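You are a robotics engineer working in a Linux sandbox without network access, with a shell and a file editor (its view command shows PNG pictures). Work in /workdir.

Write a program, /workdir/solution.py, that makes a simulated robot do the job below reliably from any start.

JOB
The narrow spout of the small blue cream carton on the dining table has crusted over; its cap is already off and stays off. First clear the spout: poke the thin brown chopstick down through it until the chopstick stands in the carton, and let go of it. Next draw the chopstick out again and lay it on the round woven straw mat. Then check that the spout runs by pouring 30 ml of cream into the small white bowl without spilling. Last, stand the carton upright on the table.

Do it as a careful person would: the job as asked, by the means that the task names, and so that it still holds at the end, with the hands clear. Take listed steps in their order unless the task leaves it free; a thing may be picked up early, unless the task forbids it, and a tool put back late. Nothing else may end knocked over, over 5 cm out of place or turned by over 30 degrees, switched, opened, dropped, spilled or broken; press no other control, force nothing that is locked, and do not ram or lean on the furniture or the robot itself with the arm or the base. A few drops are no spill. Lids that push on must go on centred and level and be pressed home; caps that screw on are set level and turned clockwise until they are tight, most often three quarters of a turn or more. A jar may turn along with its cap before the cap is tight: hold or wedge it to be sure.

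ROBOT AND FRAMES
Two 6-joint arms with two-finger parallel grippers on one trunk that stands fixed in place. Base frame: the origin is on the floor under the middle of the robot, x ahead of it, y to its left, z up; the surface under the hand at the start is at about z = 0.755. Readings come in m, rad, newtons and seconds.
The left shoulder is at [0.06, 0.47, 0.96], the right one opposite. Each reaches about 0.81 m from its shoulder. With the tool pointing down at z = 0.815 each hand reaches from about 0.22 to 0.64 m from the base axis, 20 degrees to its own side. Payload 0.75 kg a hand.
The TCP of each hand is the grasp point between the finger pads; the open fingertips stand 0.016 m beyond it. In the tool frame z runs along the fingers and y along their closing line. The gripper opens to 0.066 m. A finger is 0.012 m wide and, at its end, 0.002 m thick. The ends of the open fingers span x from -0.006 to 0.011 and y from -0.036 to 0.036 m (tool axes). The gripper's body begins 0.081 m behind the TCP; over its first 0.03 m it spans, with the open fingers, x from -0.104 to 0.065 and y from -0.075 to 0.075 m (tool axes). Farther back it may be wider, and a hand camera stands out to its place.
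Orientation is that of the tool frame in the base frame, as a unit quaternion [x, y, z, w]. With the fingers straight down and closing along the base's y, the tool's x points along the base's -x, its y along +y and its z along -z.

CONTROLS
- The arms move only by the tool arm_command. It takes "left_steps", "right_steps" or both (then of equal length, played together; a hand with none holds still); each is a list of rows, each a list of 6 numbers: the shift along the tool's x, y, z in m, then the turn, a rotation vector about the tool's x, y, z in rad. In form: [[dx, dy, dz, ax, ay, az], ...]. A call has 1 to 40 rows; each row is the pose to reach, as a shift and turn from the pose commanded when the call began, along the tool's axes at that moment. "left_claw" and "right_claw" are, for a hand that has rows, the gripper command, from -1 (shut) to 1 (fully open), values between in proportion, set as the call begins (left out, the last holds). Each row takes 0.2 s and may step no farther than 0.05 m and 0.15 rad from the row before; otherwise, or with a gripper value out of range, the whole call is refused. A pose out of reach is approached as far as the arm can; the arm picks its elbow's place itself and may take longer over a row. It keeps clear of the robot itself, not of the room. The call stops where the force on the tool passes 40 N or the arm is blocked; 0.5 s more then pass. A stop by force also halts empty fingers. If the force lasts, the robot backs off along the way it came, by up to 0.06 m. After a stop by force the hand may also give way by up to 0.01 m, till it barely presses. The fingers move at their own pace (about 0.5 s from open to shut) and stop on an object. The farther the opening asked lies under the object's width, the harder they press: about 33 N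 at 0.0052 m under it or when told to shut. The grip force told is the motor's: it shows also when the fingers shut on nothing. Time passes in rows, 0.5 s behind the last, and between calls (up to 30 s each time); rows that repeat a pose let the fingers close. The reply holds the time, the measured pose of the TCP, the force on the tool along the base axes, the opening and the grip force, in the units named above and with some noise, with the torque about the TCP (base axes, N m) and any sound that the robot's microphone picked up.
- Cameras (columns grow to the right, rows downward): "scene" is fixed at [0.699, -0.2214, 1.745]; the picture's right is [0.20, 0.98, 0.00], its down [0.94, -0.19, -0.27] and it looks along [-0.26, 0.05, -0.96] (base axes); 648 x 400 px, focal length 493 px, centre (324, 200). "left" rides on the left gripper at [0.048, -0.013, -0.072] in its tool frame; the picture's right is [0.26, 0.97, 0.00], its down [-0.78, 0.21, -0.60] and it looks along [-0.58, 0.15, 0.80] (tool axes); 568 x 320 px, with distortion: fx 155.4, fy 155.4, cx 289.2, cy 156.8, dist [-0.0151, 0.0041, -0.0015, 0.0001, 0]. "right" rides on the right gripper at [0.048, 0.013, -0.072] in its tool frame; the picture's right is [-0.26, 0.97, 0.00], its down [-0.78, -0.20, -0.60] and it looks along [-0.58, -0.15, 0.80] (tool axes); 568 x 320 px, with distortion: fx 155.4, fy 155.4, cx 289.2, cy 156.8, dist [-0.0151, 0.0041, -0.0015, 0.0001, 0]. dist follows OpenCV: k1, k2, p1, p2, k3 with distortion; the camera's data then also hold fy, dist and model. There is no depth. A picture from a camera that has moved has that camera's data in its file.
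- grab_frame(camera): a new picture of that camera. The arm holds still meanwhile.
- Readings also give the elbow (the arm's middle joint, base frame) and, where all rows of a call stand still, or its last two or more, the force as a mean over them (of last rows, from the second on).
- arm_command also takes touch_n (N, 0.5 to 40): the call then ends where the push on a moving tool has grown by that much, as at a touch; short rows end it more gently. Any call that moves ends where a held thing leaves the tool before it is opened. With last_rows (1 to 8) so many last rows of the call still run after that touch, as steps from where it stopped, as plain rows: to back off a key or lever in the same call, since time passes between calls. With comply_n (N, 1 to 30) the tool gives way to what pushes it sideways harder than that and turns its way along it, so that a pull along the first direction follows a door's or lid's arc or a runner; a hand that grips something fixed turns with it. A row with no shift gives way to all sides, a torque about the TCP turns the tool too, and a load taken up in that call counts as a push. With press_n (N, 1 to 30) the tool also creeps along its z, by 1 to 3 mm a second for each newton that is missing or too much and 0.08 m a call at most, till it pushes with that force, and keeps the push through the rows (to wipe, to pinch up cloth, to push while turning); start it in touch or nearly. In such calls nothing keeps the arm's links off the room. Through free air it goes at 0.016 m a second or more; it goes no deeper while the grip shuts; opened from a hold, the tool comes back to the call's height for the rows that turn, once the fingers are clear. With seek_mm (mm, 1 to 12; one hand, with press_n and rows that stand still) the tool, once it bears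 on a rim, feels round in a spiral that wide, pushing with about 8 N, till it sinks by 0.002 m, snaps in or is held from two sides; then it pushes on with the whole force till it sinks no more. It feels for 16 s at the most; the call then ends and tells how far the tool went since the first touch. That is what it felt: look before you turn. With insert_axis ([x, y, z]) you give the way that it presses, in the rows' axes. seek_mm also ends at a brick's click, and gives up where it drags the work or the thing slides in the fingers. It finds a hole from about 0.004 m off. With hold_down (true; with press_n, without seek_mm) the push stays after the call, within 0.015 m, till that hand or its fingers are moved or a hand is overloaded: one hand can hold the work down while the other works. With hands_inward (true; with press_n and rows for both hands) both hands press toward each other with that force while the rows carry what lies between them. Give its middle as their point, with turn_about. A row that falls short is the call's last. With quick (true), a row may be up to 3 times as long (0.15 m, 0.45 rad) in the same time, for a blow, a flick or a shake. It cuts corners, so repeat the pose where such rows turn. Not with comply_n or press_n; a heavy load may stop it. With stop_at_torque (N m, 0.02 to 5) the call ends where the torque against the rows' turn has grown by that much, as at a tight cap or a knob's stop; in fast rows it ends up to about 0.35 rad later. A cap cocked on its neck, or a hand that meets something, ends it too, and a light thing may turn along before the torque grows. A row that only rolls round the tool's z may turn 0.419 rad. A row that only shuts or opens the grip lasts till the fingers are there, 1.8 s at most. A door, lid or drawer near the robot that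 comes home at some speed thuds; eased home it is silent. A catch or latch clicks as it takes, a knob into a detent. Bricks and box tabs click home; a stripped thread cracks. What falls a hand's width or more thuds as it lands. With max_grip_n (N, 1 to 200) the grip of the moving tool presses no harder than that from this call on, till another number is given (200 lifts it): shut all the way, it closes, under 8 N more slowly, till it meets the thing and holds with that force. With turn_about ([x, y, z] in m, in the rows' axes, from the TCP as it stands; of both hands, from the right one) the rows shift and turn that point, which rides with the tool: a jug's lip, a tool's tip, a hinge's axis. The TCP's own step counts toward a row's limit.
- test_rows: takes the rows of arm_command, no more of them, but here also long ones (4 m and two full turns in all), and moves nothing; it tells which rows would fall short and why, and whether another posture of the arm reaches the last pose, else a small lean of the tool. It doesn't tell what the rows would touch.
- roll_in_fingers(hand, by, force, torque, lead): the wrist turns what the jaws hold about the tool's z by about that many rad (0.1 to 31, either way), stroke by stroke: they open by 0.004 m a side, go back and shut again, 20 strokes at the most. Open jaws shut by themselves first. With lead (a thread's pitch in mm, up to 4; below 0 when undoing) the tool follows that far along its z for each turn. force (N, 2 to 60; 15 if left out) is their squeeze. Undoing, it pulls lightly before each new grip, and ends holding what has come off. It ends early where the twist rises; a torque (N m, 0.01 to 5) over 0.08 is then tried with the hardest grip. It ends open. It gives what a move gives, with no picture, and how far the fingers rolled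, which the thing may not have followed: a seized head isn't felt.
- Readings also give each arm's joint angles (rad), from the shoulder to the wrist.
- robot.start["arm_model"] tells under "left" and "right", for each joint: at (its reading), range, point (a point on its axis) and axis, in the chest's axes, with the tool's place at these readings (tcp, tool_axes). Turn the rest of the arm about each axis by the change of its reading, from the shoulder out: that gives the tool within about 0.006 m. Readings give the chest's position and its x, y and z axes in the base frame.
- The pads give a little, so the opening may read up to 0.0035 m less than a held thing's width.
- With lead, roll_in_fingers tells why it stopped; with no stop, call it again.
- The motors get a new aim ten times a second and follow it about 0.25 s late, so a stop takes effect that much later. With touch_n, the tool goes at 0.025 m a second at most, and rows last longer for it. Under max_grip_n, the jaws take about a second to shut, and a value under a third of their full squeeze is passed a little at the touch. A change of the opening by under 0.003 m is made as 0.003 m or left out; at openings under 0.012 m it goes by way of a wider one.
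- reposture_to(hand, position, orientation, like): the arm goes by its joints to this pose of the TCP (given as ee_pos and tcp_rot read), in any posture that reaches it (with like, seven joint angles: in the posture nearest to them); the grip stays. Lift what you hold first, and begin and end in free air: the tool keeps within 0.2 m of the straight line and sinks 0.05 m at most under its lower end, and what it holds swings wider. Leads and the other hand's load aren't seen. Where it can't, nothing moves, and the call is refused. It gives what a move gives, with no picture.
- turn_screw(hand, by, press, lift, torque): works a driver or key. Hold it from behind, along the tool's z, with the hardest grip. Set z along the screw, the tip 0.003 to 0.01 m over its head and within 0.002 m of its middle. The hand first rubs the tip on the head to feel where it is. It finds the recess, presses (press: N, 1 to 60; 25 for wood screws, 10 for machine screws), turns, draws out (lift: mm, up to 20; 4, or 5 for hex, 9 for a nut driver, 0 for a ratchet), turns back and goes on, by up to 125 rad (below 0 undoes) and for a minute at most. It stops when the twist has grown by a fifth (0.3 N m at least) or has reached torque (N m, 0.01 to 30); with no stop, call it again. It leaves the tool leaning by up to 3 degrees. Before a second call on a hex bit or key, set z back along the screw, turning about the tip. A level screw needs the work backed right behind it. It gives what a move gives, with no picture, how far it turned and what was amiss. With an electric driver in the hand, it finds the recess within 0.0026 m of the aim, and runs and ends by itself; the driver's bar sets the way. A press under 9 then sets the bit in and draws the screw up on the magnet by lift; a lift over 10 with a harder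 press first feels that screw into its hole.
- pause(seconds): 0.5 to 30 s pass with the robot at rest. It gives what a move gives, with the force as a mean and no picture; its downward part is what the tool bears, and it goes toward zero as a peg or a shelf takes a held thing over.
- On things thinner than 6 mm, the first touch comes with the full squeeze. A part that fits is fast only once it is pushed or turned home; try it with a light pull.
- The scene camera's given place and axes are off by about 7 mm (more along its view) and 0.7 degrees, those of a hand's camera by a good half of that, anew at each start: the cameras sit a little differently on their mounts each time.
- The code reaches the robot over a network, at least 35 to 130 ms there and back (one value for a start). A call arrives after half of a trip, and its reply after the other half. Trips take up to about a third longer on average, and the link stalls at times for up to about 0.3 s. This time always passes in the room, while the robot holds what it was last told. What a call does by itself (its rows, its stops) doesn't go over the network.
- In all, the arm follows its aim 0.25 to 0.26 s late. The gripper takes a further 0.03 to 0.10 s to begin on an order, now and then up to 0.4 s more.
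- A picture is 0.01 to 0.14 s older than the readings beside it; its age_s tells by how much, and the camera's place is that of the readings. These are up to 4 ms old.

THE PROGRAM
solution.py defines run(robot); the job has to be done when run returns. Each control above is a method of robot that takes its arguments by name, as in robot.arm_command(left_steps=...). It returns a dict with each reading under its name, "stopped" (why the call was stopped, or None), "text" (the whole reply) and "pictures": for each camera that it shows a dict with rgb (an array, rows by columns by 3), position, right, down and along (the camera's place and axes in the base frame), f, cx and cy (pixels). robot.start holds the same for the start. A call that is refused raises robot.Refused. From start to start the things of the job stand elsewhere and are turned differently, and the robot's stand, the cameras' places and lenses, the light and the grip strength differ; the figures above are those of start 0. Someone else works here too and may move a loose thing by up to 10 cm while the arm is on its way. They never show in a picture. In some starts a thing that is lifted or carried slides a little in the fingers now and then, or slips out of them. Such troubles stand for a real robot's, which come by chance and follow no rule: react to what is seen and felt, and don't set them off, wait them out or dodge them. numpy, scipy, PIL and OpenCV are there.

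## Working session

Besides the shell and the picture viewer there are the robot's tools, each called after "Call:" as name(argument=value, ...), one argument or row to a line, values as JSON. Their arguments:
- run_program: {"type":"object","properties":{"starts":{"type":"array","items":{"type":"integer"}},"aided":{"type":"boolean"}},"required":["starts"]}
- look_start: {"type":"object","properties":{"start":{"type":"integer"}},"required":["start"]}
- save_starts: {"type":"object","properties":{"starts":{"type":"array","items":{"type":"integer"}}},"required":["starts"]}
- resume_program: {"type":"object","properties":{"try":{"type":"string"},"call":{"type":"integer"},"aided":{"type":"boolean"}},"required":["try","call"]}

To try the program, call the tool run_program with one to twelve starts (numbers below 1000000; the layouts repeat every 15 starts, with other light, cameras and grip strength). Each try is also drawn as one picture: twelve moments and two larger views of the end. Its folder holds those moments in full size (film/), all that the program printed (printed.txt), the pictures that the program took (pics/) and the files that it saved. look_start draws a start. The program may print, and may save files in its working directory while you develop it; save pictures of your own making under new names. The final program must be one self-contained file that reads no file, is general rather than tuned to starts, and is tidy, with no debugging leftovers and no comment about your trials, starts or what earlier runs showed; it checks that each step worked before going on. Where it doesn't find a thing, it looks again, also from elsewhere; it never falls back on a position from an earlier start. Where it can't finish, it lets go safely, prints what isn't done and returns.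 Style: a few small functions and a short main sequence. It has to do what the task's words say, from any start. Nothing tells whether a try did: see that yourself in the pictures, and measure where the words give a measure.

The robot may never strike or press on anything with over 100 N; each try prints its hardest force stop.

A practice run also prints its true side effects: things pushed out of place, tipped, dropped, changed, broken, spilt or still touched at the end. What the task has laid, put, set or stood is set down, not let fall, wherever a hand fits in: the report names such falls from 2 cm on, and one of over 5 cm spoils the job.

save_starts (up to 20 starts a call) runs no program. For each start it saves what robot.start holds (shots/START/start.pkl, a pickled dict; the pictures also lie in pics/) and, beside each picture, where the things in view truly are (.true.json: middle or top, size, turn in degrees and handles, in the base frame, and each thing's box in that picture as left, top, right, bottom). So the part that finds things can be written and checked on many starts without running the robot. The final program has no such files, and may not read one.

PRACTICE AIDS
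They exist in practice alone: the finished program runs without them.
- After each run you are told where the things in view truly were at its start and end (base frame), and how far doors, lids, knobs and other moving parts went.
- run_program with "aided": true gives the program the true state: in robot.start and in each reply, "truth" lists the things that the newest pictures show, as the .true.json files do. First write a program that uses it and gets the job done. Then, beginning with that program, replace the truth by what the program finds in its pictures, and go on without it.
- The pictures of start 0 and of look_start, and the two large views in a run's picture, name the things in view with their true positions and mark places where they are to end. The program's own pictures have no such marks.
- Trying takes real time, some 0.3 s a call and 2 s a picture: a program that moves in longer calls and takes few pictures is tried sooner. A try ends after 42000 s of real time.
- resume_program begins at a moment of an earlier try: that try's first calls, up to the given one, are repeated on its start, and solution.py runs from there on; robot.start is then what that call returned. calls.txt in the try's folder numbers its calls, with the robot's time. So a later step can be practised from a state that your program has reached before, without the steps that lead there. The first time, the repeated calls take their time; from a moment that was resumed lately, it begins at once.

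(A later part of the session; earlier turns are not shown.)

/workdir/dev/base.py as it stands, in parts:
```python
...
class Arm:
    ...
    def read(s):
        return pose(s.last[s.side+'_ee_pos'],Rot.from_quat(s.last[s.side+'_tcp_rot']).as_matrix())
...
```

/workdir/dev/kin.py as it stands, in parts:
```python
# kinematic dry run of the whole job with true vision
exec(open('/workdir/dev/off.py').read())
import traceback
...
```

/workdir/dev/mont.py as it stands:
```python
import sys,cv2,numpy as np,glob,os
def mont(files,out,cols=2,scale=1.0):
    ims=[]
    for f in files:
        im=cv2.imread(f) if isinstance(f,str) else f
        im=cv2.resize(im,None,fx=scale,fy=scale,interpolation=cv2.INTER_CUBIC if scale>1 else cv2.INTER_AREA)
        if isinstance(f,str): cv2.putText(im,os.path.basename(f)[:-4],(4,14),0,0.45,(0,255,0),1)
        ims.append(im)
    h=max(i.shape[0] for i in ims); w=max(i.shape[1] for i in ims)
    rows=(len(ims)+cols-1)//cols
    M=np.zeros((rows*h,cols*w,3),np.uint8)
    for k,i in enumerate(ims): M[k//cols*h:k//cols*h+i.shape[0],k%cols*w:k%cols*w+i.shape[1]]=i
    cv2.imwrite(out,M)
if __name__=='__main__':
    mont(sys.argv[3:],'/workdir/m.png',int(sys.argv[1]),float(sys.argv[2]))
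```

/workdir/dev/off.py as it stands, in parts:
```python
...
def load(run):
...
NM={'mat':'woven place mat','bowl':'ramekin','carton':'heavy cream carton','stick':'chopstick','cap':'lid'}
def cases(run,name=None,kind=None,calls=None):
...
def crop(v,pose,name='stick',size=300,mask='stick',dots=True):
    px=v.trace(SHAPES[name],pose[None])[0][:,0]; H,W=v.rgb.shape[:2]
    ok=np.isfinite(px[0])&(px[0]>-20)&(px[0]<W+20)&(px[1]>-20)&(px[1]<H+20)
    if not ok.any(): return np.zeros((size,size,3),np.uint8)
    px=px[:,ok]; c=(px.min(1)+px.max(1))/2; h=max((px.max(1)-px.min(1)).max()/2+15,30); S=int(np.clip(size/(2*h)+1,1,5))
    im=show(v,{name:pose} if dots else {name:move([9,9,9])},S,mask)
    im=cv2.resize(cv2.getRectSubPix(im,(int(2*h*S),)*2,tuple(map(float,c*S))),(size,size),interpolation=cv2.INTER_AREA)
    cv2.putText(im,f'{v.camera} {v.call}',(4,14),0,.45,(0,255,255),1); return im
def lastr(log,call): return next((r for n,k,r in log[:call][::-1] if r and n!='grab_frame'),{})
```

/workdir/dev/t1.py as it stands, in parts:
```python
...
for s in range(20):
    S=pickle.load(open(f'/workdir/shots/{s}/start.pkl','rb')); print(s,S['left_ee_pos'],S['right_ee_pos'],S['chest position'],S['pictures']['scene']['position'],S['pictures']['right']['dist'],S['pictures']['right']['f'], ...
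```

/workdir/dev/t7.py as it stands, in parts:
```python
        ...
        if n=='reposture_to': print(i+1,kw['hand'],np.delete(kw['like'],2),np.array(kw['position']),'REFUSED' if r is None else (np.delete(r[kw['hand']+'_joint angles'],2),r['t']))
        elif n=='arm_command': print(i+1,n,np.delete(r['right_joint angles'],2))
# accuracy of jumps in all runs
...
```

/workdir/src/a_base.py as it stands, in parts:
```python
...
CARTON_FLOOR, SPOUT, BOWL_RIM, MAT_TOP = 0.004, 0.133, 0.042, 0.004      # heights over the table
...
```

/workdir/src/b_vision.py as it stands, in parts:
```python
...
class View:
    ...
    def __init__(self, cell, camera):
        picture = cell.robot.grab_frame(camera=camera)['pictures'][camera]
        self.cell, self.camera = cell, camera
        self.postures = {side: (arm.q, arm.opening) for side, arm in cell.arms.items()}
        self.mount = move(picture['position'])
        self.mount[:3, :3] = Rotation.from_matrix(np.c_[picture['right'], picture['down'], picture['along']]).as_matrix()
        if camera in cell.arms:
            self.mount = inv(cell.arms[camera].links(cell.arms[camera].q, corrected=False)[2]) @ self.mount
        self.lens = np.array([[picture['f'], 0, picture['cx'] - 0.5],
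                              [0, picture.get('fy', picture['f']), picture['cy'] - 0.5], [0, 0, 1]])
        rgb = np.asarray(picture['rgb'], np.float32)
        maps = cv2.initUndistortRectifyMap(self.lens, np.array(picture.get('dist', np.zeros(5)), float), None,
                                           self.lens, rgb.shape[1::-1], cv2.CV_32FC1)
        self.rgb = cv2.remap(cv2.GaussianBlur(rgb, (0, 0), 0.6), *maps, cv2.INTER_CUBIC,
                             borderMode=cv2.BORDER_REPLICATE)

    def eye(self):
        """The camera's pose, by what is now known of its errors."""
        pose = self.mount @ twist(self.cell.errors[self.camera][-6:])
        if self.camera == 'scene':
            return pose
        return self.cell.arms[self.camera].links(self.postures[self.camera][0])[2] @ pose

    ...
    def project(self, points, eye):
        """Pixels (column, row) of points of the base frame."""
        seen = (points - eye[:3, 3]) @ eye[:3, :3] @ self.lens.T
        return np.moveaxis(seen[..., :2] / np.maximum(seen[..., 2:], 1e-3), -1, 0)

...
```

```bash
cd /workdir; for s in 13 8; do echo == $s; cut -c1-150 runs/017_start$s/verbose.txt | tail -75; done
```

```text
== 13
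113 settle stick 0.20 [ 0.4637 -0.3302  0.758 ] z [0.37 0.93 0.  ] err [ 2. -3.  0.] tilt 0
113 settle stick 0.18 [ 0.4762 -0.2978  0.758 ] z [0.37 0.93 0.  ] err [14. 29. -0.] tilt 0
117 take stick width 0.0045
117 choose right cost 0.00 q [ 0.65  0.34  1.54  0.37 -0.34 -0.28]
121 choose left cost 0.00 q [-0.81  0.55  1.29  0.07  0.38 -0.12]
125 choose left cost 0.00 q [-0.43  0.88  0.86 -1.18  1.04  1.49]
131 settle carton 0.49 [ 0.5973 -0.095   0.755 ] z [0. 0. 1.] err [ 1. -2.  1.] tilt 0
131 settle stick 0.85 [ 0.5952 -0.0965  1.0422] z [ 0.03 -0.02  1.  ] err [ 1. -3.  3.] tilt 89
131 choose right cost 0.00 q [ 0.66  0.35  1.53  0.39 -0.34 -0.34]
136 settle carton 0.65 [ 0.5973 -0.0955  0.755 ] z [0. 0. 1.] err [ 1. -3.  1.] tilt 0
136 settle stick 0.76 [ 0.5978 -0.0946  1.0133] z [0. 0. 1.] err [ 1. -2.  2.] tilt 90
136 lower_stick out 0.015 miss 0.0007 hold [0.0831 0.0019 0.0114] [-1.     -0.0021 -0.0019]
140 settle carton 0.64 [ 0.5975 -0.0955  0.755 ] z [0. 0. 1.] err [ 1. -2.  1.] tilt 0
140 settle stick 0.74 [ 0.5969 -0.0977  0.9786] z [-0. -0.  1.] err [ 1. -4.  4.] tilt 90
140 lower_stick out -0.020 miss 0.0023 hold [ 0.0831 -0.0008  0.0106] [-1.     -0.0029  0.0001]
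151 settle stick 0.65 [ 0.5976 -0.0943  0.869 ] z [ 0. -0.  1.] err [ 1. -3.  0.] tilt 90
151 poke_spout DONE t 179
155 settle stick 0.65 [ 0.5975 -0.0945  0.869 ] z [0. 0. 1.] err [ 0. -4. -0.] tilt 90
156 choose right cost 0.03 q [0.56 0.44 1.24 0.21 0.78 2.84]
164 settle stick 0.62 [ 0.5976 -0.0948  0.869 ] z [ 0.01 -0.01  1.  ] err [ 1. -4. -0.] tilt 90
164 choose right cost 0.03 q [0.55 0.44 1.25 0.24 0.77 2.82]
169 settle stick 0.54 [ 0.5976 -0.0948  0.869 ] z [ 0.01 -0.01  1.  ] err [ 1. -4. -0.] tilt 90
172 take stick width 0.0045
175 settle stick 0.58 [ 0.5643 -0.1197  1.0234] z [-0.21 -0.14  0.97] err [ 1. -9.  2.] tilt 105
178 choose right cost 0.69 q [ 0.85  0.93  0.94  0.38  0.43 -0.45]
187 settle mat 0.92 [0.5865 0.2025 0.755 ] z [0. 0. 1.] err [ 3. -3.  0.] tilt 0
190 settle stick 0.81 [0.5572 0.162  0.8543] z [-0.51 -0.86  0.03] err [ 2. -3. -1.] tilt 22
190 choose right cost 0.26 q [ 0.93  0.99  0.83 -0.09  0.44  0.15]
195 settle mat 0.92 [0.5868 0.2026 0.755 ] z [0. 0. 1.] err [ 4. -3.  0.] tilt 0
198 settle stick 0.82 [0.5639 0.1734 0.8549] z [-0.64 -0.77  0.03] err [ 1. -5. -0.] tilt 21
198 choose right cost 0.26 q [ 0.93  1.    0.81 -0.09  0.44  0.14]
212 settle stick 0.87 [0.5726 0.1794 0.7615] z [-0.65 -0.76  0.  ] err [ 3. -3. -0.] tilt 23
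212 lay_stick DONE t 233
216 settle carton 0.71 [ 0.5975 -0.0954  0.755 ] z [0. 0. 1.] err [ 1. -2.  1.] tilt 0
220 settle bowl 0.91 [ 0.7092 -0.2142  0.755 ] z [0. 0. 1.] err [ 0. -5.  0.] tilt 0
221 choose right cost 0.11 q [ 0.93  0.68  1.56 -1.78  0.9  -0.88]
230 settle carton 0.62 [ 0.5966 -0.0954  0.755 ] z [0. 0. 1.] err [ 1. -2.  1.] tilt 0
230 choose right cost 0.11 q [ 0.95  0.7   1.51 -1.71  0.95 -0.93]
237 settle carton 0.56 [ 0.5968 -0.0956  0.755 ] z [0. 0. 1.] err [ 1. -3.  1.] tilt 0
241 take carton width 0.0534
245 settle bowl 0.85 [ 0.7084 -0.2133  0.755 ] z [0. 0. 1.] err [-1. -4.  0.] tilt 0
247 choose right cost 0.31 q [ 0.85  0.85  1.32 -1.72  0.86 -1.  ]
252 settle bowl 0.89 [ 0.7093 -0.2138  0.755 ] z [0. 0. 1.] err [ 0. -5.  0.] tilt 0
254 choose right cost 0.11 q [ 0.28  0.75  1.42 -2.72  0.35 -0.33]
261 tip to 66.0 is 66.4 ml 0.0 t 277
264 tip to 67.5 is 67.2 ml 0.0 t 280
267 tip to 69.0 is 68.8 ml 0.0 t 283
270 tip to 70.5 is 70.9 ml 0.0 t 287
273 tip to 72.0 is 71.8 ml 0.0 t 290
276 tip to 73.5 is 73.8 ml 0.0 t 293
279 tip to 75.0 is 74.6 ml 0.0 t 296
282 tip to 76.5 is 76.6 ml 0.0 t 299
285 tip to 78.0 is 78.1 ml 0.0 t 302
288 tip to 79.5 is 79.5 ml 0.0 t 305
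291 tip to 81.0 is 81.1 ml 0.0 t 309
294 tip to 82.5 is 82.6 ml 0.0 t 312
297 tip to 84.0 is 84.2 ml 0.0 t 315
300 tip to 85.5 is 85.3 ml 0.0 t 318
303 tip to 87.0 is 87.4 ml 3.4 t 321
306 tip to 88.5 is 88.3 ml 7.6 t 324
309 tip to 88.5 is 88.3 ml 9.9 t 327
312 tip to 88.5 is 88.8 ml 11.7 t 329
315 tip to 88.5 is 88.3 ml 12.8 t 332
318 tip to 81.5 is 81.6 ml 17.6 t 337
321 tip to 89.8 is 90.2 ml 23.8 t 341
324 tip to 82.8 is 82.5 ml 25.6 t 347
327 tip to 90.3 is 90.2 ml 28.6 t 350
330 tip to 83.3 is 83.6 ml 28.6 t 356
333 tip to 66.0 is 65.7 ml 26.6 t 361
334 pour_cream DONE t 365
336 choose right cost 0.15 q [ 0.28  0.77  1.42 -2.74  0.37 -0.32]
339 choose right cost 0.00 q [ 0.84  0.76  1.31 -1.66  0.84 -1.1 ]
350 settle carton 0.66 [ 0.5924 -0.0984  0.7543] z [ 0. -0.  1.] err [ 1. -2. -0.] tilt 0
354 stand_carton DONE t 390
cpu 23.397990526 calls 354
== 8
112 settle stick 0.01 [ 0.4462 -0.1448  0.8658] z [ 0.24 -0.05  0.97] err [ 48.  79. 108.] tilt 0
115 take stick width 0.0044
115 choose right cost 0.00 q [ 1.09  0.15  1.82 -1.84  1.12  1.98]
119 choose left cost 0.00 q [-1.18  0.38  1.77 -1.24 -0.39  1.08]
124 choose left cost 0.00 q [-0.74  0.54  1.31 -0.97  0.72  1.34]
132 settle carton 0.62 [ 0.4517 -0.1411  0.755 ] z [0. 0. 1.] err [-2.  4.  1.] tilt 0
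132 settle stick 0.90 [ 0.4548 -0.1399  1.0481] z [0.01 0.03 1.  ] err [-2.  5.  1.] tilt 90
132 choose right cost 0.00 q [ 1.1   0.14  1.85 -1.85  1.13  2.03]
137 settle carton 0.83 [ 0.4516 -0.1412  0.755 ] z [0. 0. 1.] err [-2.  4.  1.] tilt 0
137 settle stick 0.86 [ 0.4509 -0.1406  1.0142] z [ 0.   -0.01  1.  ] err [-2.  5.  4.] tilt 90
137 lower_stick out 0.015 miss 0.0015 hold [0.077  0.0026 0.0161] [-1.     -0.0062 -0.0007]
142 settle carton 0.83 [ 0.4516 -0.1414  0.755 ] z [0. 0. 1.] err [-2.  4.  1.] tilt 0
142 settle stick 0.84 [ 0.4524 -0.1423  0.9781] z [-0. -0.  1.] err [-3.  6.  4.] tilt 90
142 lower_stick out -0.020 miss 0.0011 hold [0.0769 0.002  0.016 ] [-1.     -0.0096  0.0018]
153 settle stick 0.66 [ 0.4511 -0.1421  0.869 ] z [-0. -0.  1.] err [-2.  4.  0.] tilt 90
153 poke_spout DONE t 181
157 settle stick 0.66 [ 0.451  -0.1422  0.869 ] z [-0. -0.  1.] err [-2.  4. -0.] tilt 90
158 choose right cost 0.03 q [ 0.63 -0.02  1.9   0.23  0.6   2.7 ]
166 settle stick 0.74 [ 0.4511 -0.1424  0.869 ] z [-0.01  0.01  1.  ] err [-2.  4. -0.] tilt 90
166 choose right cost 0.03 q [ 0.64 -0.02  1.89  0.19  0.61  2.73]
173 settle stick 0.71 [ 0.4509 -0.1418  0.869 ] z [-0. -0.  1.] err [-2.  4. -0.] tilt 90
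178 take stick width 0.0044
181 settle stick 0.74 [ 0.4226 -0.1642  1.0275] z [-0.19 -0.16  0.97] err [-0.  7. -4.] tilt 97
183 choose right cost 0.00 q [ 1.12  0.59  1.58 -1.2   0.47  1.49]
191 settle mat 0.94 [0.4844 0.064  0.755 ] z [0. 0. 1.] err [-4.  4.  0.] tilt 0
194 settle stick 0.55 [0.4815 0.0607 0.8656] z [-0.88 -0.48  0.04] err [-4.  5. -0.] tilt 69
194 choose right cost 0.00 q [ 1.11  0.6   1.59 -1.28  0.47  1.57]
208 settle stick 0.90 [0.483  0.0636 0.7613] z [-0.87 -0.5   0.  ] err [-5.  5. -1.] tilt 67
208 lay_stick DONE t 232
212 settle carton 0.86 [ 0.4518 -0.1406  0.755 ] z [0. 0. 1.] err [-2.  4.  1.] tilt 0
216 settle bowl 0.90 [ 0.6423 -0.2505  0.755 ] z [0. 0. 1.] err [-1.  5.  0.] tilt 0
217 choose right cost 0.10 q [0.21 0.53 1.86 1.44 1.27 0.79]
223 settle carton 0.89 [ 0.4514 -0.1412  0.755 ] z [0. 0. 1.] err [-3.  4.  1.] tilt 0
223 choose right cost 0.10 q [0.21 0.53 1.86 1.44 1.27 0.79]
229 settle carton 0.82 [ 0.4515 -0.1404  0.755 ] z [0. 0. 1.] err [-3.  5.  1.] tilt 0
233 take carton width 0.0533
237 settle bowl 0.86 [ 0.6418 -0.2502  0.755 ] z [0. 0. 1.] err [-1.  6.  0.] tilt 0
239 choose right cost 0.30 q [0.35 0.6  1.81 1.54 1.17 0.78]
244 settle bowl 0.85 [ 0.6419 -0.2502  0.755 ] z [0. 0. 1.] err [-1.  6.  0.] tilt 0
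246 choose right cost 0.10 q [-0.03  0.98  1.01  1.4   1.04  1.28]
253 settle carton 0.29 [ 0.7145 -0.351   0.8053] z [-0.53  0.74  0.42] err [-3.  4.  4.] tilt 63
253 tip to 66.0 is 65.2 ml 2.6 t 272
256 tip to 67.5 is 67.8 ml 2.6 t 275
259 tip to 69.0 is 68.7 ml 2.6 t 278
262 settle carton 0.34 [ 0.7259 -0.3506  0.8154] z [-0.6   0.72  0.34] err [1. 5. 3.] tilt 69
262 tip to 70.5 is 70.1 ml 2.6 t 281
265 settle carton 0.35 [ 0.7279 -0.3493  0.8172] z [-0.62  0.72  0.33] err [1. 5. 2.] tilt 70
265 tip to 72.0 is 70.8 ml 2.6 t 284
268 tip to 73.5 is 73.7 ml 2.6 t 288
271 settle carton 0.33 [ 0.7317 -0.3499  0.8244] z [-0.64  0.72  0.27] err [2. 6. 1.] tilt 75
271 tip to 75.0 is 74.4 ml 2.4 t 291
274 tip to 76.5 is 73.8 ml 0.8 t 294
277 tip to 78.0 is 77.2 ml 0.4 t 298
280 tip to 79.5 is 79.1 ml 0.0 t 301
283 tip to 81.0 is 81.3 ml 0.4 t 304
286 tip to 82.5 is 82.6 ml 2.0 t 307
289 tip to 84.0 is 83.4 ml 3.6 t 310
292 tip to 85.5 is 85.9 ml 11.4 t 314
295 tip to 85.5 is 86.2 ml 13.0 t 316
298 tip to 85.5 is 85.4 ml 15.5 t 318
301 tip to 85.5 is 85.5 ml 15.5 t 321
304 tip to 78.5 is 78.6 ml 20.9 t 326
307 tip to 86.4 is 86.6 ml 28.6 t 330
310 tip to 79.4 is 79.4 ml 26.6 t 336
313 tip to 86.8 is 86.7 ml 32.1 t 339
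316 tip to 79.8 is 79.8 ml 26.6 t 345
319 tip to 87.2 is 86.3 ml 32.1 t 348
322 tip to 80.2 is 80.9 ml 28.6 t 354
325 tip to 66.0 is 66.6 ml 28.6 t 358
326 pour_cream DONE t 362
328 choose right cost 0.15 q [-0.03  1.    1.    1.39  1.05  1.3 ]
331 choose right cost 0.00 q [0.38 0.46 1.74 1.29 1.05 1.05]
340 settle carton 0.84 [ 0.4608 -0.143   0.7548] z [-0.01 -0.    1.  ] err [-3.  3.  0.] tilt 0
342 stand_carton DONE t 384
cpu 23.566660856 calls 342
```

View /workdir/runs/017_start8/film.png

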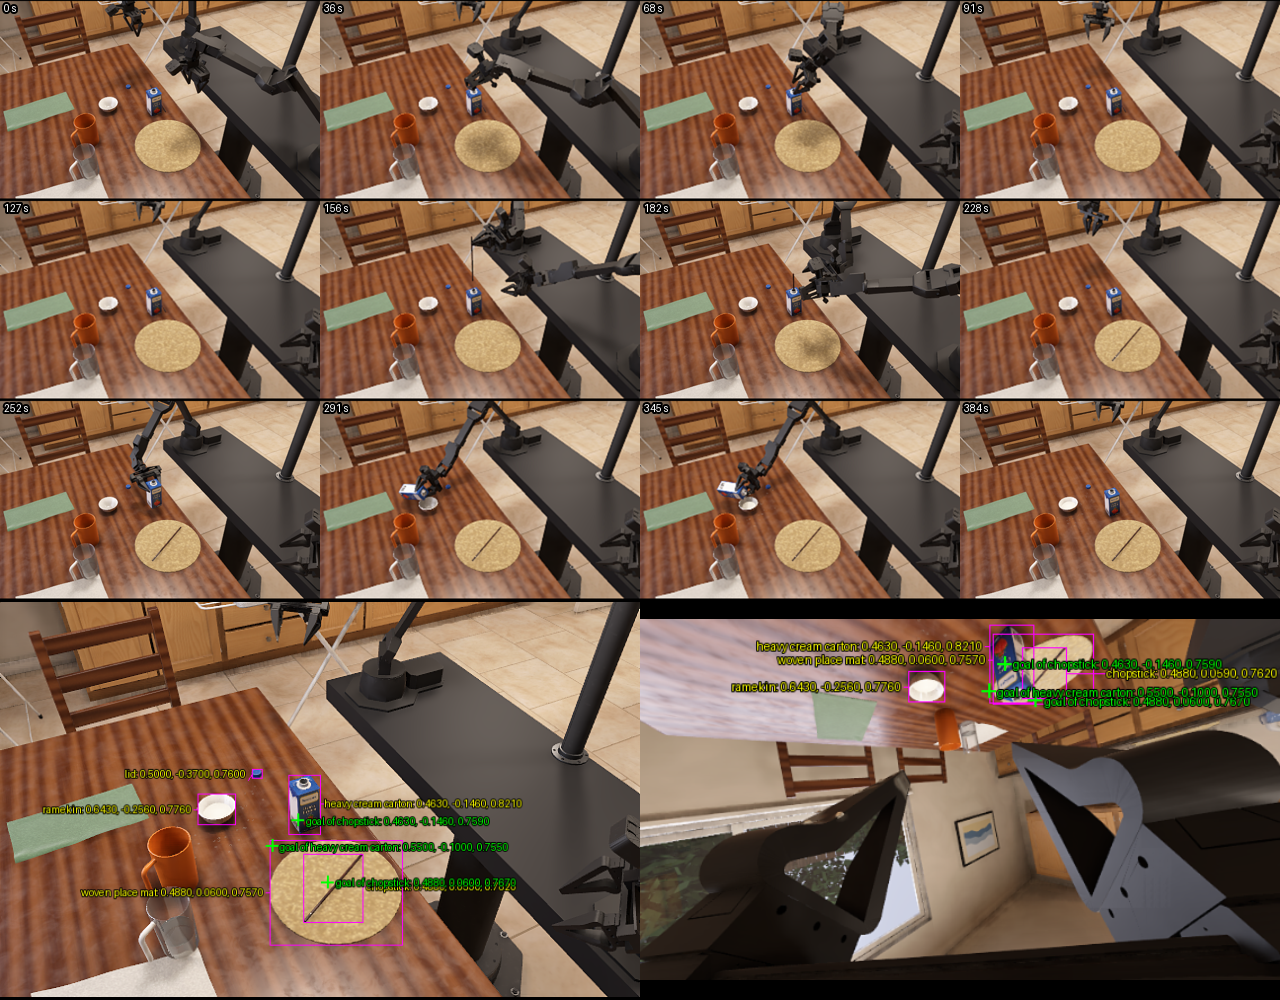

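```bash
cd /workdir; for s in 3 0; do echo == $s; cut -c1-150 runs/017_start$s/verbose.txt | grep -v REFUSED | head -70; done; grep -n REFUSED runs/017_start3/verbose.txt | head -5; sed -n '165,215p' runs/017_start3/calls.txt | cut -c1-220
```

```text
== 3
95 settle stick 0.62 [ 0.4281 -0.3217  0.757 ] z [0.36 0.93 0.  ] err [ 2.  1. -1.] tilt 0
95 find_things DONE t 117
99 settle stick 0.48 [ 0.4278 -0.3216  0.7579] z [0.36 0.93 0.  ] err [ 2.  1. -0.] tilt 0
100 choose right cost 0.00 q [ 0.51  0.43  1.5   0.02  1.24 -0.68]
106 settle stick 0.51 [ 0.429  -0.3221  0.758 ] z [0.34 0.94 0.  ] err [ 3.  1. -0.] tilt 0
106 choose right cost 0.00 q [ 0.51  0.43  1.5   0.02  1.23 -0.7 ]
113 settle stick 0.36 [ 0.4278 -0.328   0.758 ] z [0.32 0.95 0.  ] err [ 2. -5. -0.] tilt 0
118 STOPPED stopped in row 6 (right hand): the held thing left the tool; the commanded pose is now the measured one
118 FAILURE poke_spout the right arm was stopped: stopped in row 6 (right hand): the held thing left the tool; the commanded pose is now the measured 
125 settle stick 0.33 [ 0.4272 -0.3152  0.758 ] z [0.32 0.95 0.  ] err [3. 2. 0.] tilt 23
125 settle stick 0.33 [ 0.4269 -0.316   0.7581] z [0.32 0.95 0.  ] err [3. 1. 0.] tilt 23
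126 choose right cost 0.00 q [ 0.53  0.43  1.5   0.02  1.24 -0.71]
131 settle stick 0.37 [ 0.4274 -0.3153  0.7581] z [0.32 0.95 0.  ] err [3. 2. 0.] tilt 23
131 choose right cost 0.00 q [ 0.53  0.44  1.5   0.02  1.24 -0.71]
138 settle stick 0.28 [ 0.4285 -0.3156  0.758 ] z [0.3  0.96 0.  ] err [ 4.  1. -0.] tilt 23
138 settle stick 0.27 [ 0.4258 -0.3219  0.758 ] z [0.31 0.95 0.  ] err [ 2. -5.  0.] tilt 23
142 take stick width 0.0043
142 choose right cost 0.00 q [ 0.36  0.31  1.58  1.62  1.5  -1.87]
146 choose left cost 0.00 q [-1.26  0.24  1.98 -1.2  -0.49  0.88]
151 choose left cost 0.00 q [-0.76  0.35  1.62 -1.08  0.63  1.37]
157 settle carton 0.62 [ 0.4056 -0.1097  0.755 ] z [0. 0. 1.] err [1. 1. 1.] tilt 0
157 settle stick 0.69 [ 0.4026 -0.1071  1.0405] z [ 0.05 -0.03  1.  ] err [ 1. -0.  1.] tilt 91
157 choose right cost 0.00 q [ 0.36  0.3   1.56  1.57  1.48 -1.85]
163 settle carton 0.83 [ 0.4056 -0.1096  0.755 ] z [0. 0. 1.] err [1. 1. 1.] tilt 0
163 settle stick 0.73 [ 0.4062 -0.1103  1.0106] z [-0.    0.01  1.  ] err [ 0. -0. -1.] tilt 89
163 lower_stick out 0.015 miss 0.0018 hold [0.0885 0.0016 0.0161] [-0.9987  0.0002 -0.0519]
168 settle carton 0.82 [ 0.4057 -0.1096  0.755 ] z [0. 0. 1.] err [1. 1. 1.] tilt 0
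168 settle stick 0.80 [ 0.405  -0.1087  0.9775] z [ 0.   -0.01  1.  ] err [ 1.  0. -1.] tilt 90
168 lower_stick out -0.020 miss 0.0018 hold [0.0884 0.0018 0.0168] [-0.9984  0.0006 -0.0567]
179 settle stick 0.70 [ 0.4051 -0.1102  0.869 ] z [ 0.01 -0.01  1.  ] err [ 0.  2. -0.] tilt 90
179 poke_spout DONE t 207
183 settle stick 0.70 [ 0.405 -0.11   0.869] z [ 0.01 -0.01  1.  ] err [ 0.  2. -0.] tilt 90
184 choose right cost 0.03 q [ 0.87 -0.07  1.95 -0.25  0.62 -2.71]
192 settle stick 0.71 [ 0.4054 -0.1111  0.869 ] z [-0.01 -0.01  1.  ] err [ 0.  1. -0.] tilt 90
192 choose right cost 0.03 q [ 0.88 -0.08  1.97 -0.29  0.6  -2.67]
197 settle stick 0.68 [ 0.4052 -0.1107  0.869 ] z [-0.   -0.02  1.  ] err [ 0.  1. -0.] tilt 90
202 take stick width 0.0043
205 settle stick 0.59 [ 0.3807 -0.1375  1.0244] z [-0.18 -0.2   0.96] err [ 2.  1. -5.] tilt 101
207 choose right cost 0.00 q [ 1.12  0.83  1.13  2.21 -0.7  -1.76]
218 FAILURE lay_stick the right arm finds no free way
219 choose right cost 0.00 q [ 1.12  0.83  1.13  2.21 -0.7  -1.76]
230 FAILURE lay_stick the right arm finds no free way
231 choose right cost 0.00 q [ 1.12  0.83  1.13  2.21 -0.7  -1.76]
245 FAILURE lay_stick the right arm finds no free way
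246 choose right cost 0.00 q [ 1.12  0.83  1.13  2.21 -0.7  -1.76]
263 FAILURE lay_stick the right arm finds no free way
264 choose right cost 0.00 q [ 1.12  0.83  1.13  2.21 -0.7  -1.76]
267 FAILURE lay_stick the right arm finds no free way
268 choose right cost 0.00 q [ 0.45  0.45  1.88  1.63  0.34 -1.89]
272 choose right cost 0.00 q [ 0.45  0.45  1.88  1.63  0.34 -1.89]
280 let_go DONE t 281
cpu 20.710957805 calls 280
== 0
94 settle stick 0.69 [ 0.4322 -0.2923  0.7575] z [0.67 0.74 0.  ] err [-1.  1. -1.] tilt 0
94 find_things DONE t 117
98 settle stick 0.56 [ 0.4323 -0.2923  0.758 ] z [0.67 0.74 0.  ] err [-1.  1. -0.] tilt 0
99 choose right cost 0.00 q [ 0.34  0.06  2.06 -0.01  1.03  2.6 ]
106 settle stick 0.69 [ 0.4324 -0.2924  0.758 ] z [0.68 0.74 0.  ] err [-1.  1. -0.] tilt 0
106 choose right cost 0.00 q [ 0.34  0.06  2.06 -0.01  1.03  2.61]
112 settle stick 0.69 [ 0.4323 -0.2923  0.758 ] z [0.68 0.74 0.  ] err [-1.  1. -0.] tilt 0
116 take stick width 0.0047
116 choose right cost 0.00 q [ 0.84  0.17  1.78 -1.9   0.91  2.01]
120 choose left cost 0.05 q [-1.06  0.4   1.65 -1.48 -0.28  1.34]
124 choose left cost 0.00 q [-0.62  0.8   1.02 -1.26  0.8   1.55]
131 settle carton 0.57 [ 0.5315 -0.1772  0.755 ] z [0. 0. 1.] err [1. 4. 1.] tilt 0
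131 settle stick 0.74 [ 0.5333 -0.1796  1.0427] z [ 0.02 -0.02  1.  ] err [2. 3. 3.] tilt 89
131 choose right cost 0.00 q [ 0.85  0.18  1.78 -1.9   0.92  1.99]
137 settle carton 0.75 [ 0.5315 -0.1772  0.755 ] z [0. 0. 1.] err [0. 4. 1.] tilt 0
137 settle stick 0.64 [ 0.5313 -0.1794  1.013 ] z [-0.01  0.03  1.  ] err [1. 2. 3.] tilt 91
137 lower_stick out 0.015 miss 0.0058 hold [ 0.0851 -0.0033  0.0152] [-1.      0.0013 -0.0014]
141 settle carton 0.74 [ 0.5315 -0.1773  0.755 ] z [0. 0. 1.] err [0. 4. 1.] tilt 0
141 settle stick 0.60 [ 0.5316 -0.1778  1.0136] z [-0.01  0.01  1.  ] err [2. 1. 3.] tilt 90
141 lower_stick out 0.015 miss 0.0023 hold [ 0.0851 -0.0037  0.0154] [-0.9999  0.0133 -0.0039]
147 settle carton 0.69 [ 0.5313 -0.178   0.755 ] z [0. 0. 1.] err [0. 3. 2.] tilt 0
147 settle stick 0.73 [ 0.53   -0.1756  0.9798] z [0.01 0.   1.  ] err [  2.   1. -14.] tilt 90
147 lower_stick out -0.020 miss 0.0028 hold [ 0.0851 -0.0031  0.0145] [-0.9998  0.0182  0.0064]
157 settle stick -0.42 [ 0.5288 -0.1766  0.869 ] z [-0.04  0.01  1.  ] err [-123.  125.  111.] tilt 113
157 settle stick 0.05 [ 0.5424 -0.1897  0.758 ] z [ 0.69 -0.72  0.  ] err [-110.  112.   -0.] tilt 113
157 settle stick -0.29 [ 0.5278 -0.1843  0.8672] z [-0.14 -0.    0.99] err [-124.  118.  109.] tilt 113
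163 settle stick -0.39 [ 0.5295 -0.1791  0.869 ] z [-0.04  0.01  1.  ] err [-123.  123.  111.] tilt 113
163 settle stick -0.05 [ 0.5813 -0.2209  0.7578] z [ 0.66 -0.75  0.  ] err [-71.  81.  -0.] tilt 113
163 settle stick -0.36 [ 0.5268 -0.1869  0.8672] z [-0.12  0.1   0.99] err [-125.  115.  109.] tilt 113
169 settle stick -0.43 [ 0.5294 -0.179   0.869 ] z [-0.04  0.    1.  ] err [-123.  123.  111.] tilt 113
169 settle stick 0.10 [ 0.5423 -0.1898  0.7578] z [ 0.69 -0.72  0.  ] err [-110.  112.   -0.] tilt 113
169 settle stick -0.39 [ 0.5239 -0.191   0.8665] z [0.17 0.23 0.96] err [-128.  111.  108.] tilt 113
174 settle stick -0.44 [ 0.5294 -0.179   0.869 ] z [-0.04  0.    1.  ] err [-123.  123.  111.] tilt 113
174 settle stick -0.02 [0.281  0.1311 0.758 ] z [1.   0.01 0.  ] err [-371.  433.    0.] tilt 113
174 settle stick -0.42 [ 0.5239 -0.191   0.8665] z [0.17 0.23 0.96] err [-128.  111.  108.] tilt 113
182 settle stick -0.47 [ 0.5294 -0.179   0.869 ] z [-0.04  0.    1.  ] err [-123.  123.  111.] tilt 113
182 settle stick -0.01 [0.281 0.131 0.758] z [1.   0.01 0.  ] err [-371.  433.    0.] tilt 113
182 settle stick -0.35 [ 0.5255 -0.1841  0.8678] z [-0.1   0.07  0.99] err [-127.  118.  110.] tilt 113
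190 settle stick -0.50 [ 0.5294 -0.179   0.869 ] z [-0.04  0.    1.  ] err [-123.  123.  111.] tilt 113
190 settle stick 0.00 [0.281  0.1311 0.758 ] z [1.   0.01 0.  ] err [-371.  433.    0.] tilt 113
190 settle stick -0.39 [ 0.5255 -0.1841  0.8678] z [-0.1   0.07  0.99] err [-127.  118.  110.] tilt 113
199 settle stick -0.47 [ 0.5308 -0.1781  0.869 ] z [-0.02 -0.01  1.  ] err [-121.  124.  111.] tilt 113
199 settle stick 0.17 [0.3807 0.3895 0.7579] z [0.06 1.   0.  ] err [-271.  692.   -0.] tilt 113
199 settle stick -0.40 [ 0.522 -0.178  0.869] z [-0.04 -0.03  1.  ] err [-130.  124.  111.] tilt 113
206 settle stick -0.47 [ 0.5308 -0.1781  0.869 ] z [-0.02 -0.01  1.  ] err [-121.  124.  111.] tilt 113
206 settle stick 0.20 [0.3809 0.3895 0.7578] z [0.05 1.   0.  ] err [-271.  691.   -0.] tilt 113
206 settle stick -0.41 [ 0.522 -0.178  0.869] z [-0.04 -0.03  1.  ] err [-130.  124.  111.] tilt 113
212 settle stick -0.52 [ 0.5303 -0.1754  0.869 ] z [ 0.01 -0.05  1.  ] err [-122.  127.  111.] tilt 113
212 settle stick 0.21 [0.381  0.3895 0.7578] z [0.05 1.   0.  ] err [-271.  691.   -0.] tilt 113
212 settle stick -0.47 [ 0.5249 -0.1818  0.8688] z [-0.   -0.05  1.  ] err [-127.  120.  111.] tilt 113
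219 settle stick -0.50 [ 0.5326 -0.1778  0.869 ] z [-0.05  0.01  1.  ] err [-119.  124.  111.] tilt 113
219 settle stick 0.22 [0.3812 0.3895 0.7578] z [0.05 1.   0.  ] err [-271.  691.   -0.] tilt 113
219 settle stick -0.42 [ 0.5233 -0.1806  0.8682] z [-0.06  0.01  1.  ] err [-129.  121.  110.] tilt 113
223 FAILURE poke_spout the stick is not to be seen
229 settle stick -0.37 [ 0.535  -0.1776  0.869 ] z [ 0.   -0.01  1.  ] err [-117.  124.  111.] tilt 113
229 settle stick 0.32 [ 0.5851 -0.2343  0.7571] z [ 0.72 -0.69  0.  ] err [-67.  68.  -1.] tilt 113
229 settle stick -0.36 [ 0.5355 -0.1775  0.8667] z [0.1  0.17 0.98] err [-117.  124.  109.] tilt 113
233 choose right cost 0.15 q [ 0.4   0.95  0.6  -0.33  1.46  1.13]
239 settle stick 0.02 [ 0.5812 -0.2383  0.758 ] z [ 0.76 -0.65  0.  ] err [-71.  64.   0.] tilt 113
239 settle stick 0.17 [ 0.6509 -0.3015  0.758 ] z [ 0.74 -0.67  0.  ] err [-1.  0. -0.] tilt 113
239 settle stick 0.00 [ 0.528  -0.1885  0.8656] z [-0.08  0.24  0.97] err [-124.  114.  108.] tilt 113
247 settle stick 0.44 [ 0.6141 -0.2619  0.758 ] z [ 0.72 -0.7   0.  ] err [-38.  40.  -0.] tilt 113
247 FAILURE poke_spout the right arm has no room for its next move
253 settle stick 0.72 [ 0.6429 -0.2895  0.758 ] z [ 0.72 -0.69  0.  ] err [-9. 12. -0.] tilt 113
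254 FAILURE poke_spout the right arm has no room for its next move
260 settle stick 0.78 [ 0.6517 -0.2978  0.758 ] z [ 0.72 -0.69  0.  ] err [-0.  4. -0.] tilt 113
261 FAILURE poke_spout the right arm has no room for its next move
267 settle stick 0.79 [ 0.6515 -0.2979  0.758 ] z [ 0.72 -0.69  0.  ] err [-0.  4.  0.] tilt 113
268 FAILURE poke_spout the right arm has no room for its next move
272 let_go DONE t 349
40:208 REFUSED reposture_to it found no way there; nothing moved
41:209 REFUSED reposture_to it found no way there; nothing moved
42:211 REFUSED reposture_to it found no way there; nothing moved
43:212 REFUSED reposture_to it found no way there; nothing moved
44:214 REFUSED reposture_to it found no way there; nothing moved
165 194.6 s arm_command
166 195.7 s pause
167 195.8 s grab_frame
168 195.9 s grab_frame
169 198.4 s arm_command
170 199.2 s arm_command
171 200.0 s arm_command
172 201.1 s arm_command
173 202.5 s arm_command
174 204.1 s arm_command
175 205.7 s pause
176 206.8 s pause
177 206.9 s grab_frame
178 207.0 s grab_frame
179 207.1 s grab_frame
180 208.3 s pause
181 208.4 s grab_frame
182 208.5 s grab_frame
183 208.6 s grab_frame
184 209.7 s arm_command
185 210.8 s reposture_to
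186 212.6 s reposture_to
187 214.4 s reposture_to
188 215.4 s reposture_to
189 216.5 s pause
190 216.6 s grab_frame
191 216.7 s grab_frame
192 216.8 s grab_frame
193 218.3 s arm_command
194 219.4 s pause
195 219.5 s grab_frame
196 219.6 s grab_frame
197 219.7 s grab_frame
198 221.0 s arm_command
199 221.8 s arm_command
200 222.7 s arm_command
201 224.2 s arm_command
202 227.8 s arm_command
203 228.8 s pause
204 228.9 s grab_frame
205 229.1 s grab_frame
206 230.7 s reposture_to
207 232.2 s reposture_to
208 233.5 s reposture_to
209 234.8 s reposture_to
210 236.2 s reposture_to
211 238.0 s pause
212 239.5 s reposture_to
213 240.8 s reposture_to
214 242.1 s reposture_to
215 243.9 s pause
```

View /workdir/runs/017_start0/film.png

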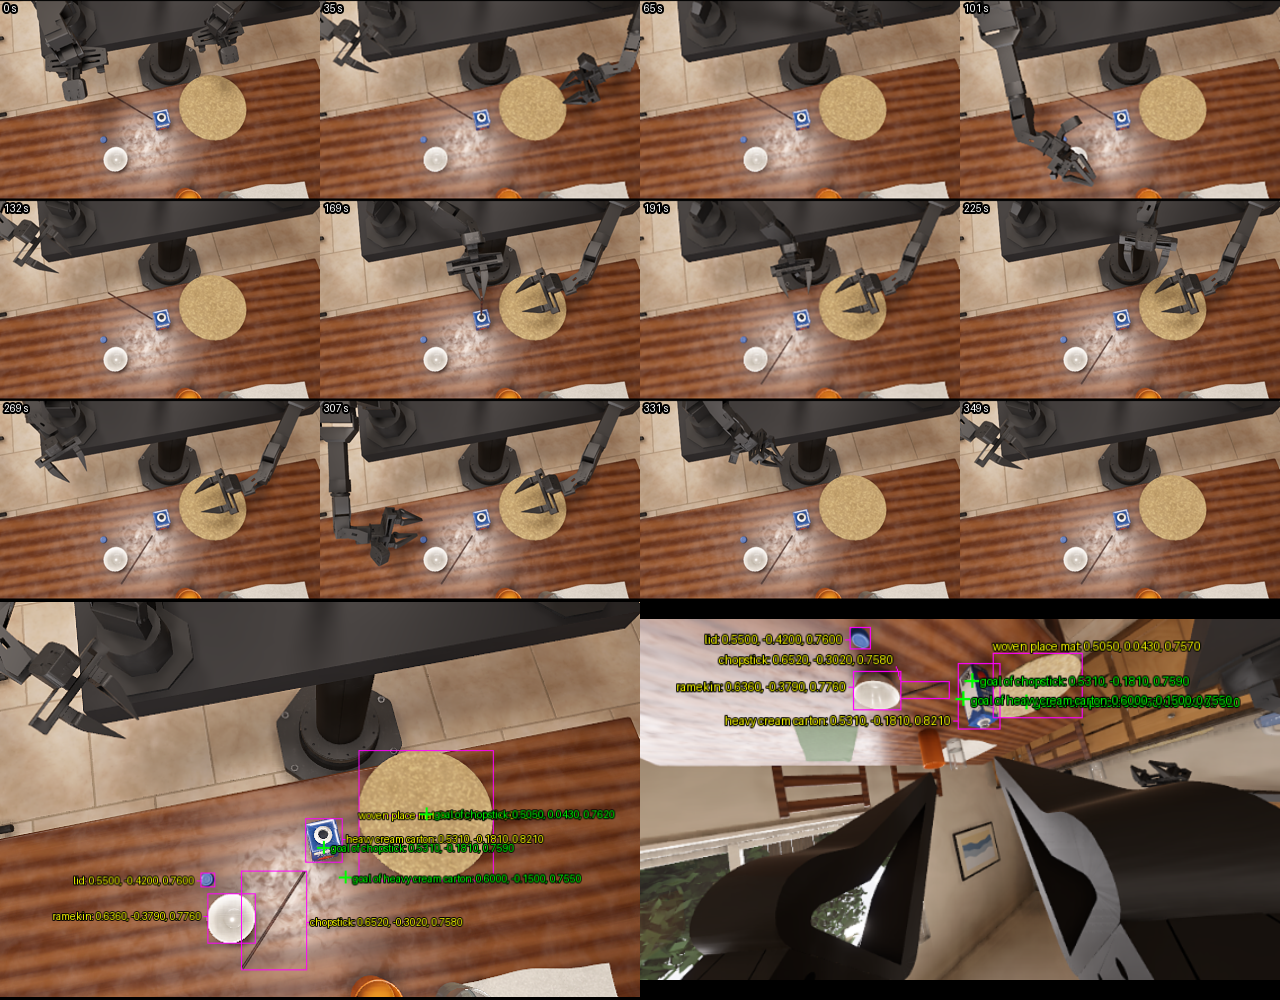

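```bash
cd /workdir; export OMP_NUM_THREADS=1 OPENBLAS_NUM_THREADS=1; cat > dev/u1.py <<'E'
exec(open('/workdir/dev/off.py').read())
st,log,C=pickle.load(open('runs/017_start3/log.pkl','rb'))
for i in range(203,235):
    n,k,r=log[i]
    if n=='reposture_to': print(i+1,np.delete(k['like'],2),np.array(k['position']),'REF' if r is None else np.delete(r['right_joint angles'],2))
    elif r and n!='grab_frame': print(i+1,n,np.delete(r['right_joint angles'],2),np.array(r['right_ee_pos']))
np.set_printoptions(precision=4)
for run in ('017_start0','017_start3','017_start8','017_start13'):
  for c,cell,V in cases('runs/'+run,'stick','track'):
    t=c['truth']['chopstick']; k=c['truth'][NM['carton']]
    if t['centre'][2]>.93 and abs(t['tilt']-90)<4: print(run,c['call'],np.subtract(t['centre'],k['centre']),t['tilt'],t['yaw'],{a:b for a,b in t.items() if a not in('name','centre','tilt','yaw','box')})
E
python dev/u1.py
```

```text
206 [ 0.13 -0.07  1.94  0.99  0.97 -1.51] [0.45 0.28 1.06] [ 0.88 -0.28  1.97 -0.37  0.56 -2.62]
207 [-0.5  -0.5   2.25  0.9   1.3  -1.65] [0.34 0.45 1.07] [ 0.88 -0.28  1.97 -0.37  0.56 -2.62]
208 [ 1.    0.27  1.55  0.92 -0.25 -2.19] [0.43 0.03 1.14] REF
209 [ 1.12  0.83  1.13  2.21 -0.7  -1.76] [0.44 0.07 0.87] REF
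210 [ 0.88 -0.29  1.83 -0.37  0.56 -2.62] [ 0.37 -0.15  1.18] [ 0.88 -0.28  1.84 -0.37  0.57 -2.62]
211 [ 1.    0.1   1.53  0.92 -0.25 -2.19] [0.41 0.   1.25] REF
212 [ 1.12  0.49  1.24  2.21 -0.7  -1.76] [0.43 0.05 1.05] REF
213 [ 0.88 -0.35  2.05 -0.37  0.56 -2.62] [ 0.35 -0.18  1.1 ] [ 0.88 -0.32  2.05 -0.37  0.56 -2.62]
214 [ 1.    0.04  1.76  0.92 -0.25 -2.19] [ 0.4  -0.02  1.17] REF
215 [ 1.12  0.43  1.47  2.21 -0.7  -1.76] [0.41 0.01 0.99] REF
216 [ 0.47 -0.35  2.05 -0.37  0.56 -2.62] [ 0.44 -0.32  1.1 ] [ 0.47 -0.32  2.06 -0.37  0.56 -2.62]
217 [ 0.55  0.04  1.76  0.92 -0.25 -2.19] [ 0.56 -0.21  1.17] REF
218 [ 0.63  0.43  1.47  2.21 -0.7  -1.76] [ 0.59 -0.21  0.99] REF
219 pause [ 0.47 -0.33  2.06 -0.37  0.56 -2.62] [ 0.44 -0.32  1.09]
220 [ 0.79  0.25  1.59  0.92 -0.25 -2.19] [ 0.52 -0.06  1.13] REF
221 [ 1.12  0.83  1.13  2.21 -0.7  -1.76] [0.44 0.07 0.87] REF
222 [ 0.47 -0.32  1.89 -0.37  0.56 -2.62] [ 0.46 -0.31  1.16] [ 0.47 -0.32  1.91 -0.37  0.56 -2.62]
223 [ 0.79  0.09  1.57  0.92 -0.25 -2.19] [ 0.49 -0.08  1.24] REF
224 [ 1.12  0.49  1.24  2.21 -0.7  -1.76] [0.43 0.05 1.05] REF
225 [ 0.47 -0.38  2.12 -0.37  0.56 -2.62] [ 0.43 -0.33  1.08] [ 0.47 -0.35  2.12 -0.38  0.56 -2.61]
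226 [ 0.79  0.03  1.79  0.92 -0.25 -2.19] [ 0.48 -0.1   1.17] REF
227 [ 1.12  0.43  1.47  2.21 -0.7  -1.76] [0.41 0.01 0.99] REF
228 [ 0.18 -0.38  2.12 -0.37  0.56 -2.62] [ 0.45 -0.44  1.08] [ 0.18 -0.35  2.12 -0.36  0.57 -2.63]
229 [ 0.41  0.03  1.79  0.92 -0.25 -2.19] [ 0.58 -0.29  1.17] REF
230 [ 0.63  0.43  1.47  2.21 -0.7  -1.76] [ 0.59 -0.21  0.99] REF
231 pause [ 0.17 -0.35  2.12 -0.36  0.57 -2.63] [ 0.45 -0.44  1.07]
232 [ 0.65  0.24  1.63  0.93 -0.25 -2.2 ] [ 0.57 -0.13  1.12] REF
233 [ 1.12  0.83  1.13  2.21 -0.7  -1.76] [0.44 0.07 0.87] REF
234 [ 0.17 -0.34  1.93 -0.36  0.57 -2.63] [ 0.48 -0.43  1.15] [ 0.17 -0.34  1.95 -0.36  0.57 -2.63]
235 [ 0.65  0.08  1.59  0.93 -0.25 -2.2 ] [ 0.54 -0.15  1.24] REF
017_start0 131 [ 0.    -0.002  0.219] 89 -89.0 {'size': [0.006, 0.22, 0.006], 'foot_top_z': [0.929, 1.15]}
017_start0 137 [-0.001  0.     0.189] 91 -89.0 {'size': [0.006, 0.22, 0.006], 'foot_top_z': [0.9, 1.12]}
017_start0 141 [-0.001  0.002  0.19 ] 90 -89.0 {'size': [0.006, 0.22, 0.006], 'foot_top_z': [0.901, 1.121]}
017_start0 147 [-0.003  0.004  0.174] 90 -68.0 {'size': [0.006, 0.22, 0.006], 'foot_top_z': [0.884, 1.104]}
017_start3 157 [-0.003  0.004  0.219] 91 172.0 {'size': [0.006, 0.22, 0.006], 'foot_top_z': [0.929, 1.15]}
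017_start3 163 [0.001 0.001 0.191] 89 172.0 {'size': [0.006, 0.22, 0.006], 'foot_top_z': [0.902, 1.122]}
017_start3 168 [-0.001  0.002  0.158] 90 172.0 {'size': [0.006, 0.22, 0.006], 'foot_top_z': [0.869, 1.089]}
017_start8 132 [0.003 0.    0.226] 90 67.0 {'size': [0.006, 0.22, 0.006], 'foot_top_z': [0.936, 1.157]}
017_start8 137 [-0.001 -0.001  0.189] 90 67.0 {'size': [0.006, 0.22, 0.006], 'foot_top_z': [0.9, 1.12]}
017_start8 142 [ 0.001 -0.003  0.153] 90 67.0 {'size': [0.006, 0.22, 0.006], 'foot_top_z': [0.864, 1.084]}
017_start13 131 [-0.002 -0.001  0.218] 89 -59.0 {'size': [0.006, 0.22, 0.006], 'foot_top_z': [0.929, 1.149]}
017_start13 136 [0.001 0.    0.19 ] 90 -59.0 {'size': [0.006, 0.22, 0.006], 'foot_top_z': [0.901, 1.121]}
017_start13 140 [ 0.    -0.001  0.154] 90 -59.0 {'size': [0.006, 0.22, 0.006], 'foot_top_z': [0.865, 1.085]}
```

```bash
cd /workdir; export OMP_NUM_THREADS=1 OPENBLAS_NUM_THREADS=1; cat dev/mont.py; cat > dev/u2.py <<'E'
exec(open('/workdir/dev/off.py').read())
ims=[]
for c,cell,V in cases('runs/017_start0','stick','track',(131,137,141,147)):
    for v in V:
        p=v.project((cell.poses['carton']@[0,0,SPOUT+.02,1])[:3],v.eye())
        h=60 if v.camera=='left' else 40
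        im=cv2.getRectSubPix(np.clip(v.rgb[:,:,::-1],0,255).astype(np.uint8),(2*h,2*h),tuple(map(float,p)))
        im=cv2.resize(im,(400,400),interpolation=cv2.INTER_CUBIC); cv2.putText(im,f'{v.camera} {v.call}',(4,14),0,.45,(0,255,255),1); ims.append(im)
mont(ims,3)
E
python dev/u2.py
```

```text
import sys,cv2,numpy as np,glob,os
def mont(files,out,cols=2,scale=1.0):
    ims=[]
    for f in files:
        im=cv2.imread(f) if isinstance(f,str) else f
        im=cv2.resize(im,None,fx=scale,fy=scale,interpolation=cv2.INTER_CUBIC if scale>1 else cv2.INTER_AREA)
        if isinstance(f,str): cv2.putText(im,os.path.basename(f)[:-4],(4,14),0,0.45,(0,255,0),1)
        ims.append(im)
    h=max(i.shape[0] for i in ims); w=max(i.shape[1] for i in ims)
    rows=(len(ims)+cols-1)//cols
    M=np.zeros((rows*h,cols*w,3),np.uint8)
    for k,i in enumerate(ims): M[k//cols*h:k//cols*h+i.shape[0],k%cols*w:k%cols*w+i.shape[1]]=i
    cv2.imwrite(out,M)
if __name__=='__main__':
    mont(sys.argv[3:],'/workdir/m.png',int(sys.argv[1]),float(sys.argv[2]))Traceback (most recent call last):
  File "/workdir/dev/u2.py", line 9, in <module>
    mont(ims,3)
    ~~~~^^^^^^^
  File "/workdir/dev/mont.py", line 13, in mont
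    cv2.imwrite(out,M)
    ~~~~~~~~~~~^^^^^^^
cv2.error: OpenCV(4.12.0) :-1: error: (-5:Bad argument) in function 'imwrite'
> Overload resolution failed:
>  - Expected 'filename' to be a str or path-like object
>  - Expected 'filename' to be a str or path-like object
```

```bash
cd /workdir; export OMP_NUM_THREADS=1 OPENBLAS_NUM_THREADS=1; sed -i "s/mont(ims,3)/mont(ims,'m.png',3)/" dev/u2.py; python dev/u2.py
```

```text
(no output)
```

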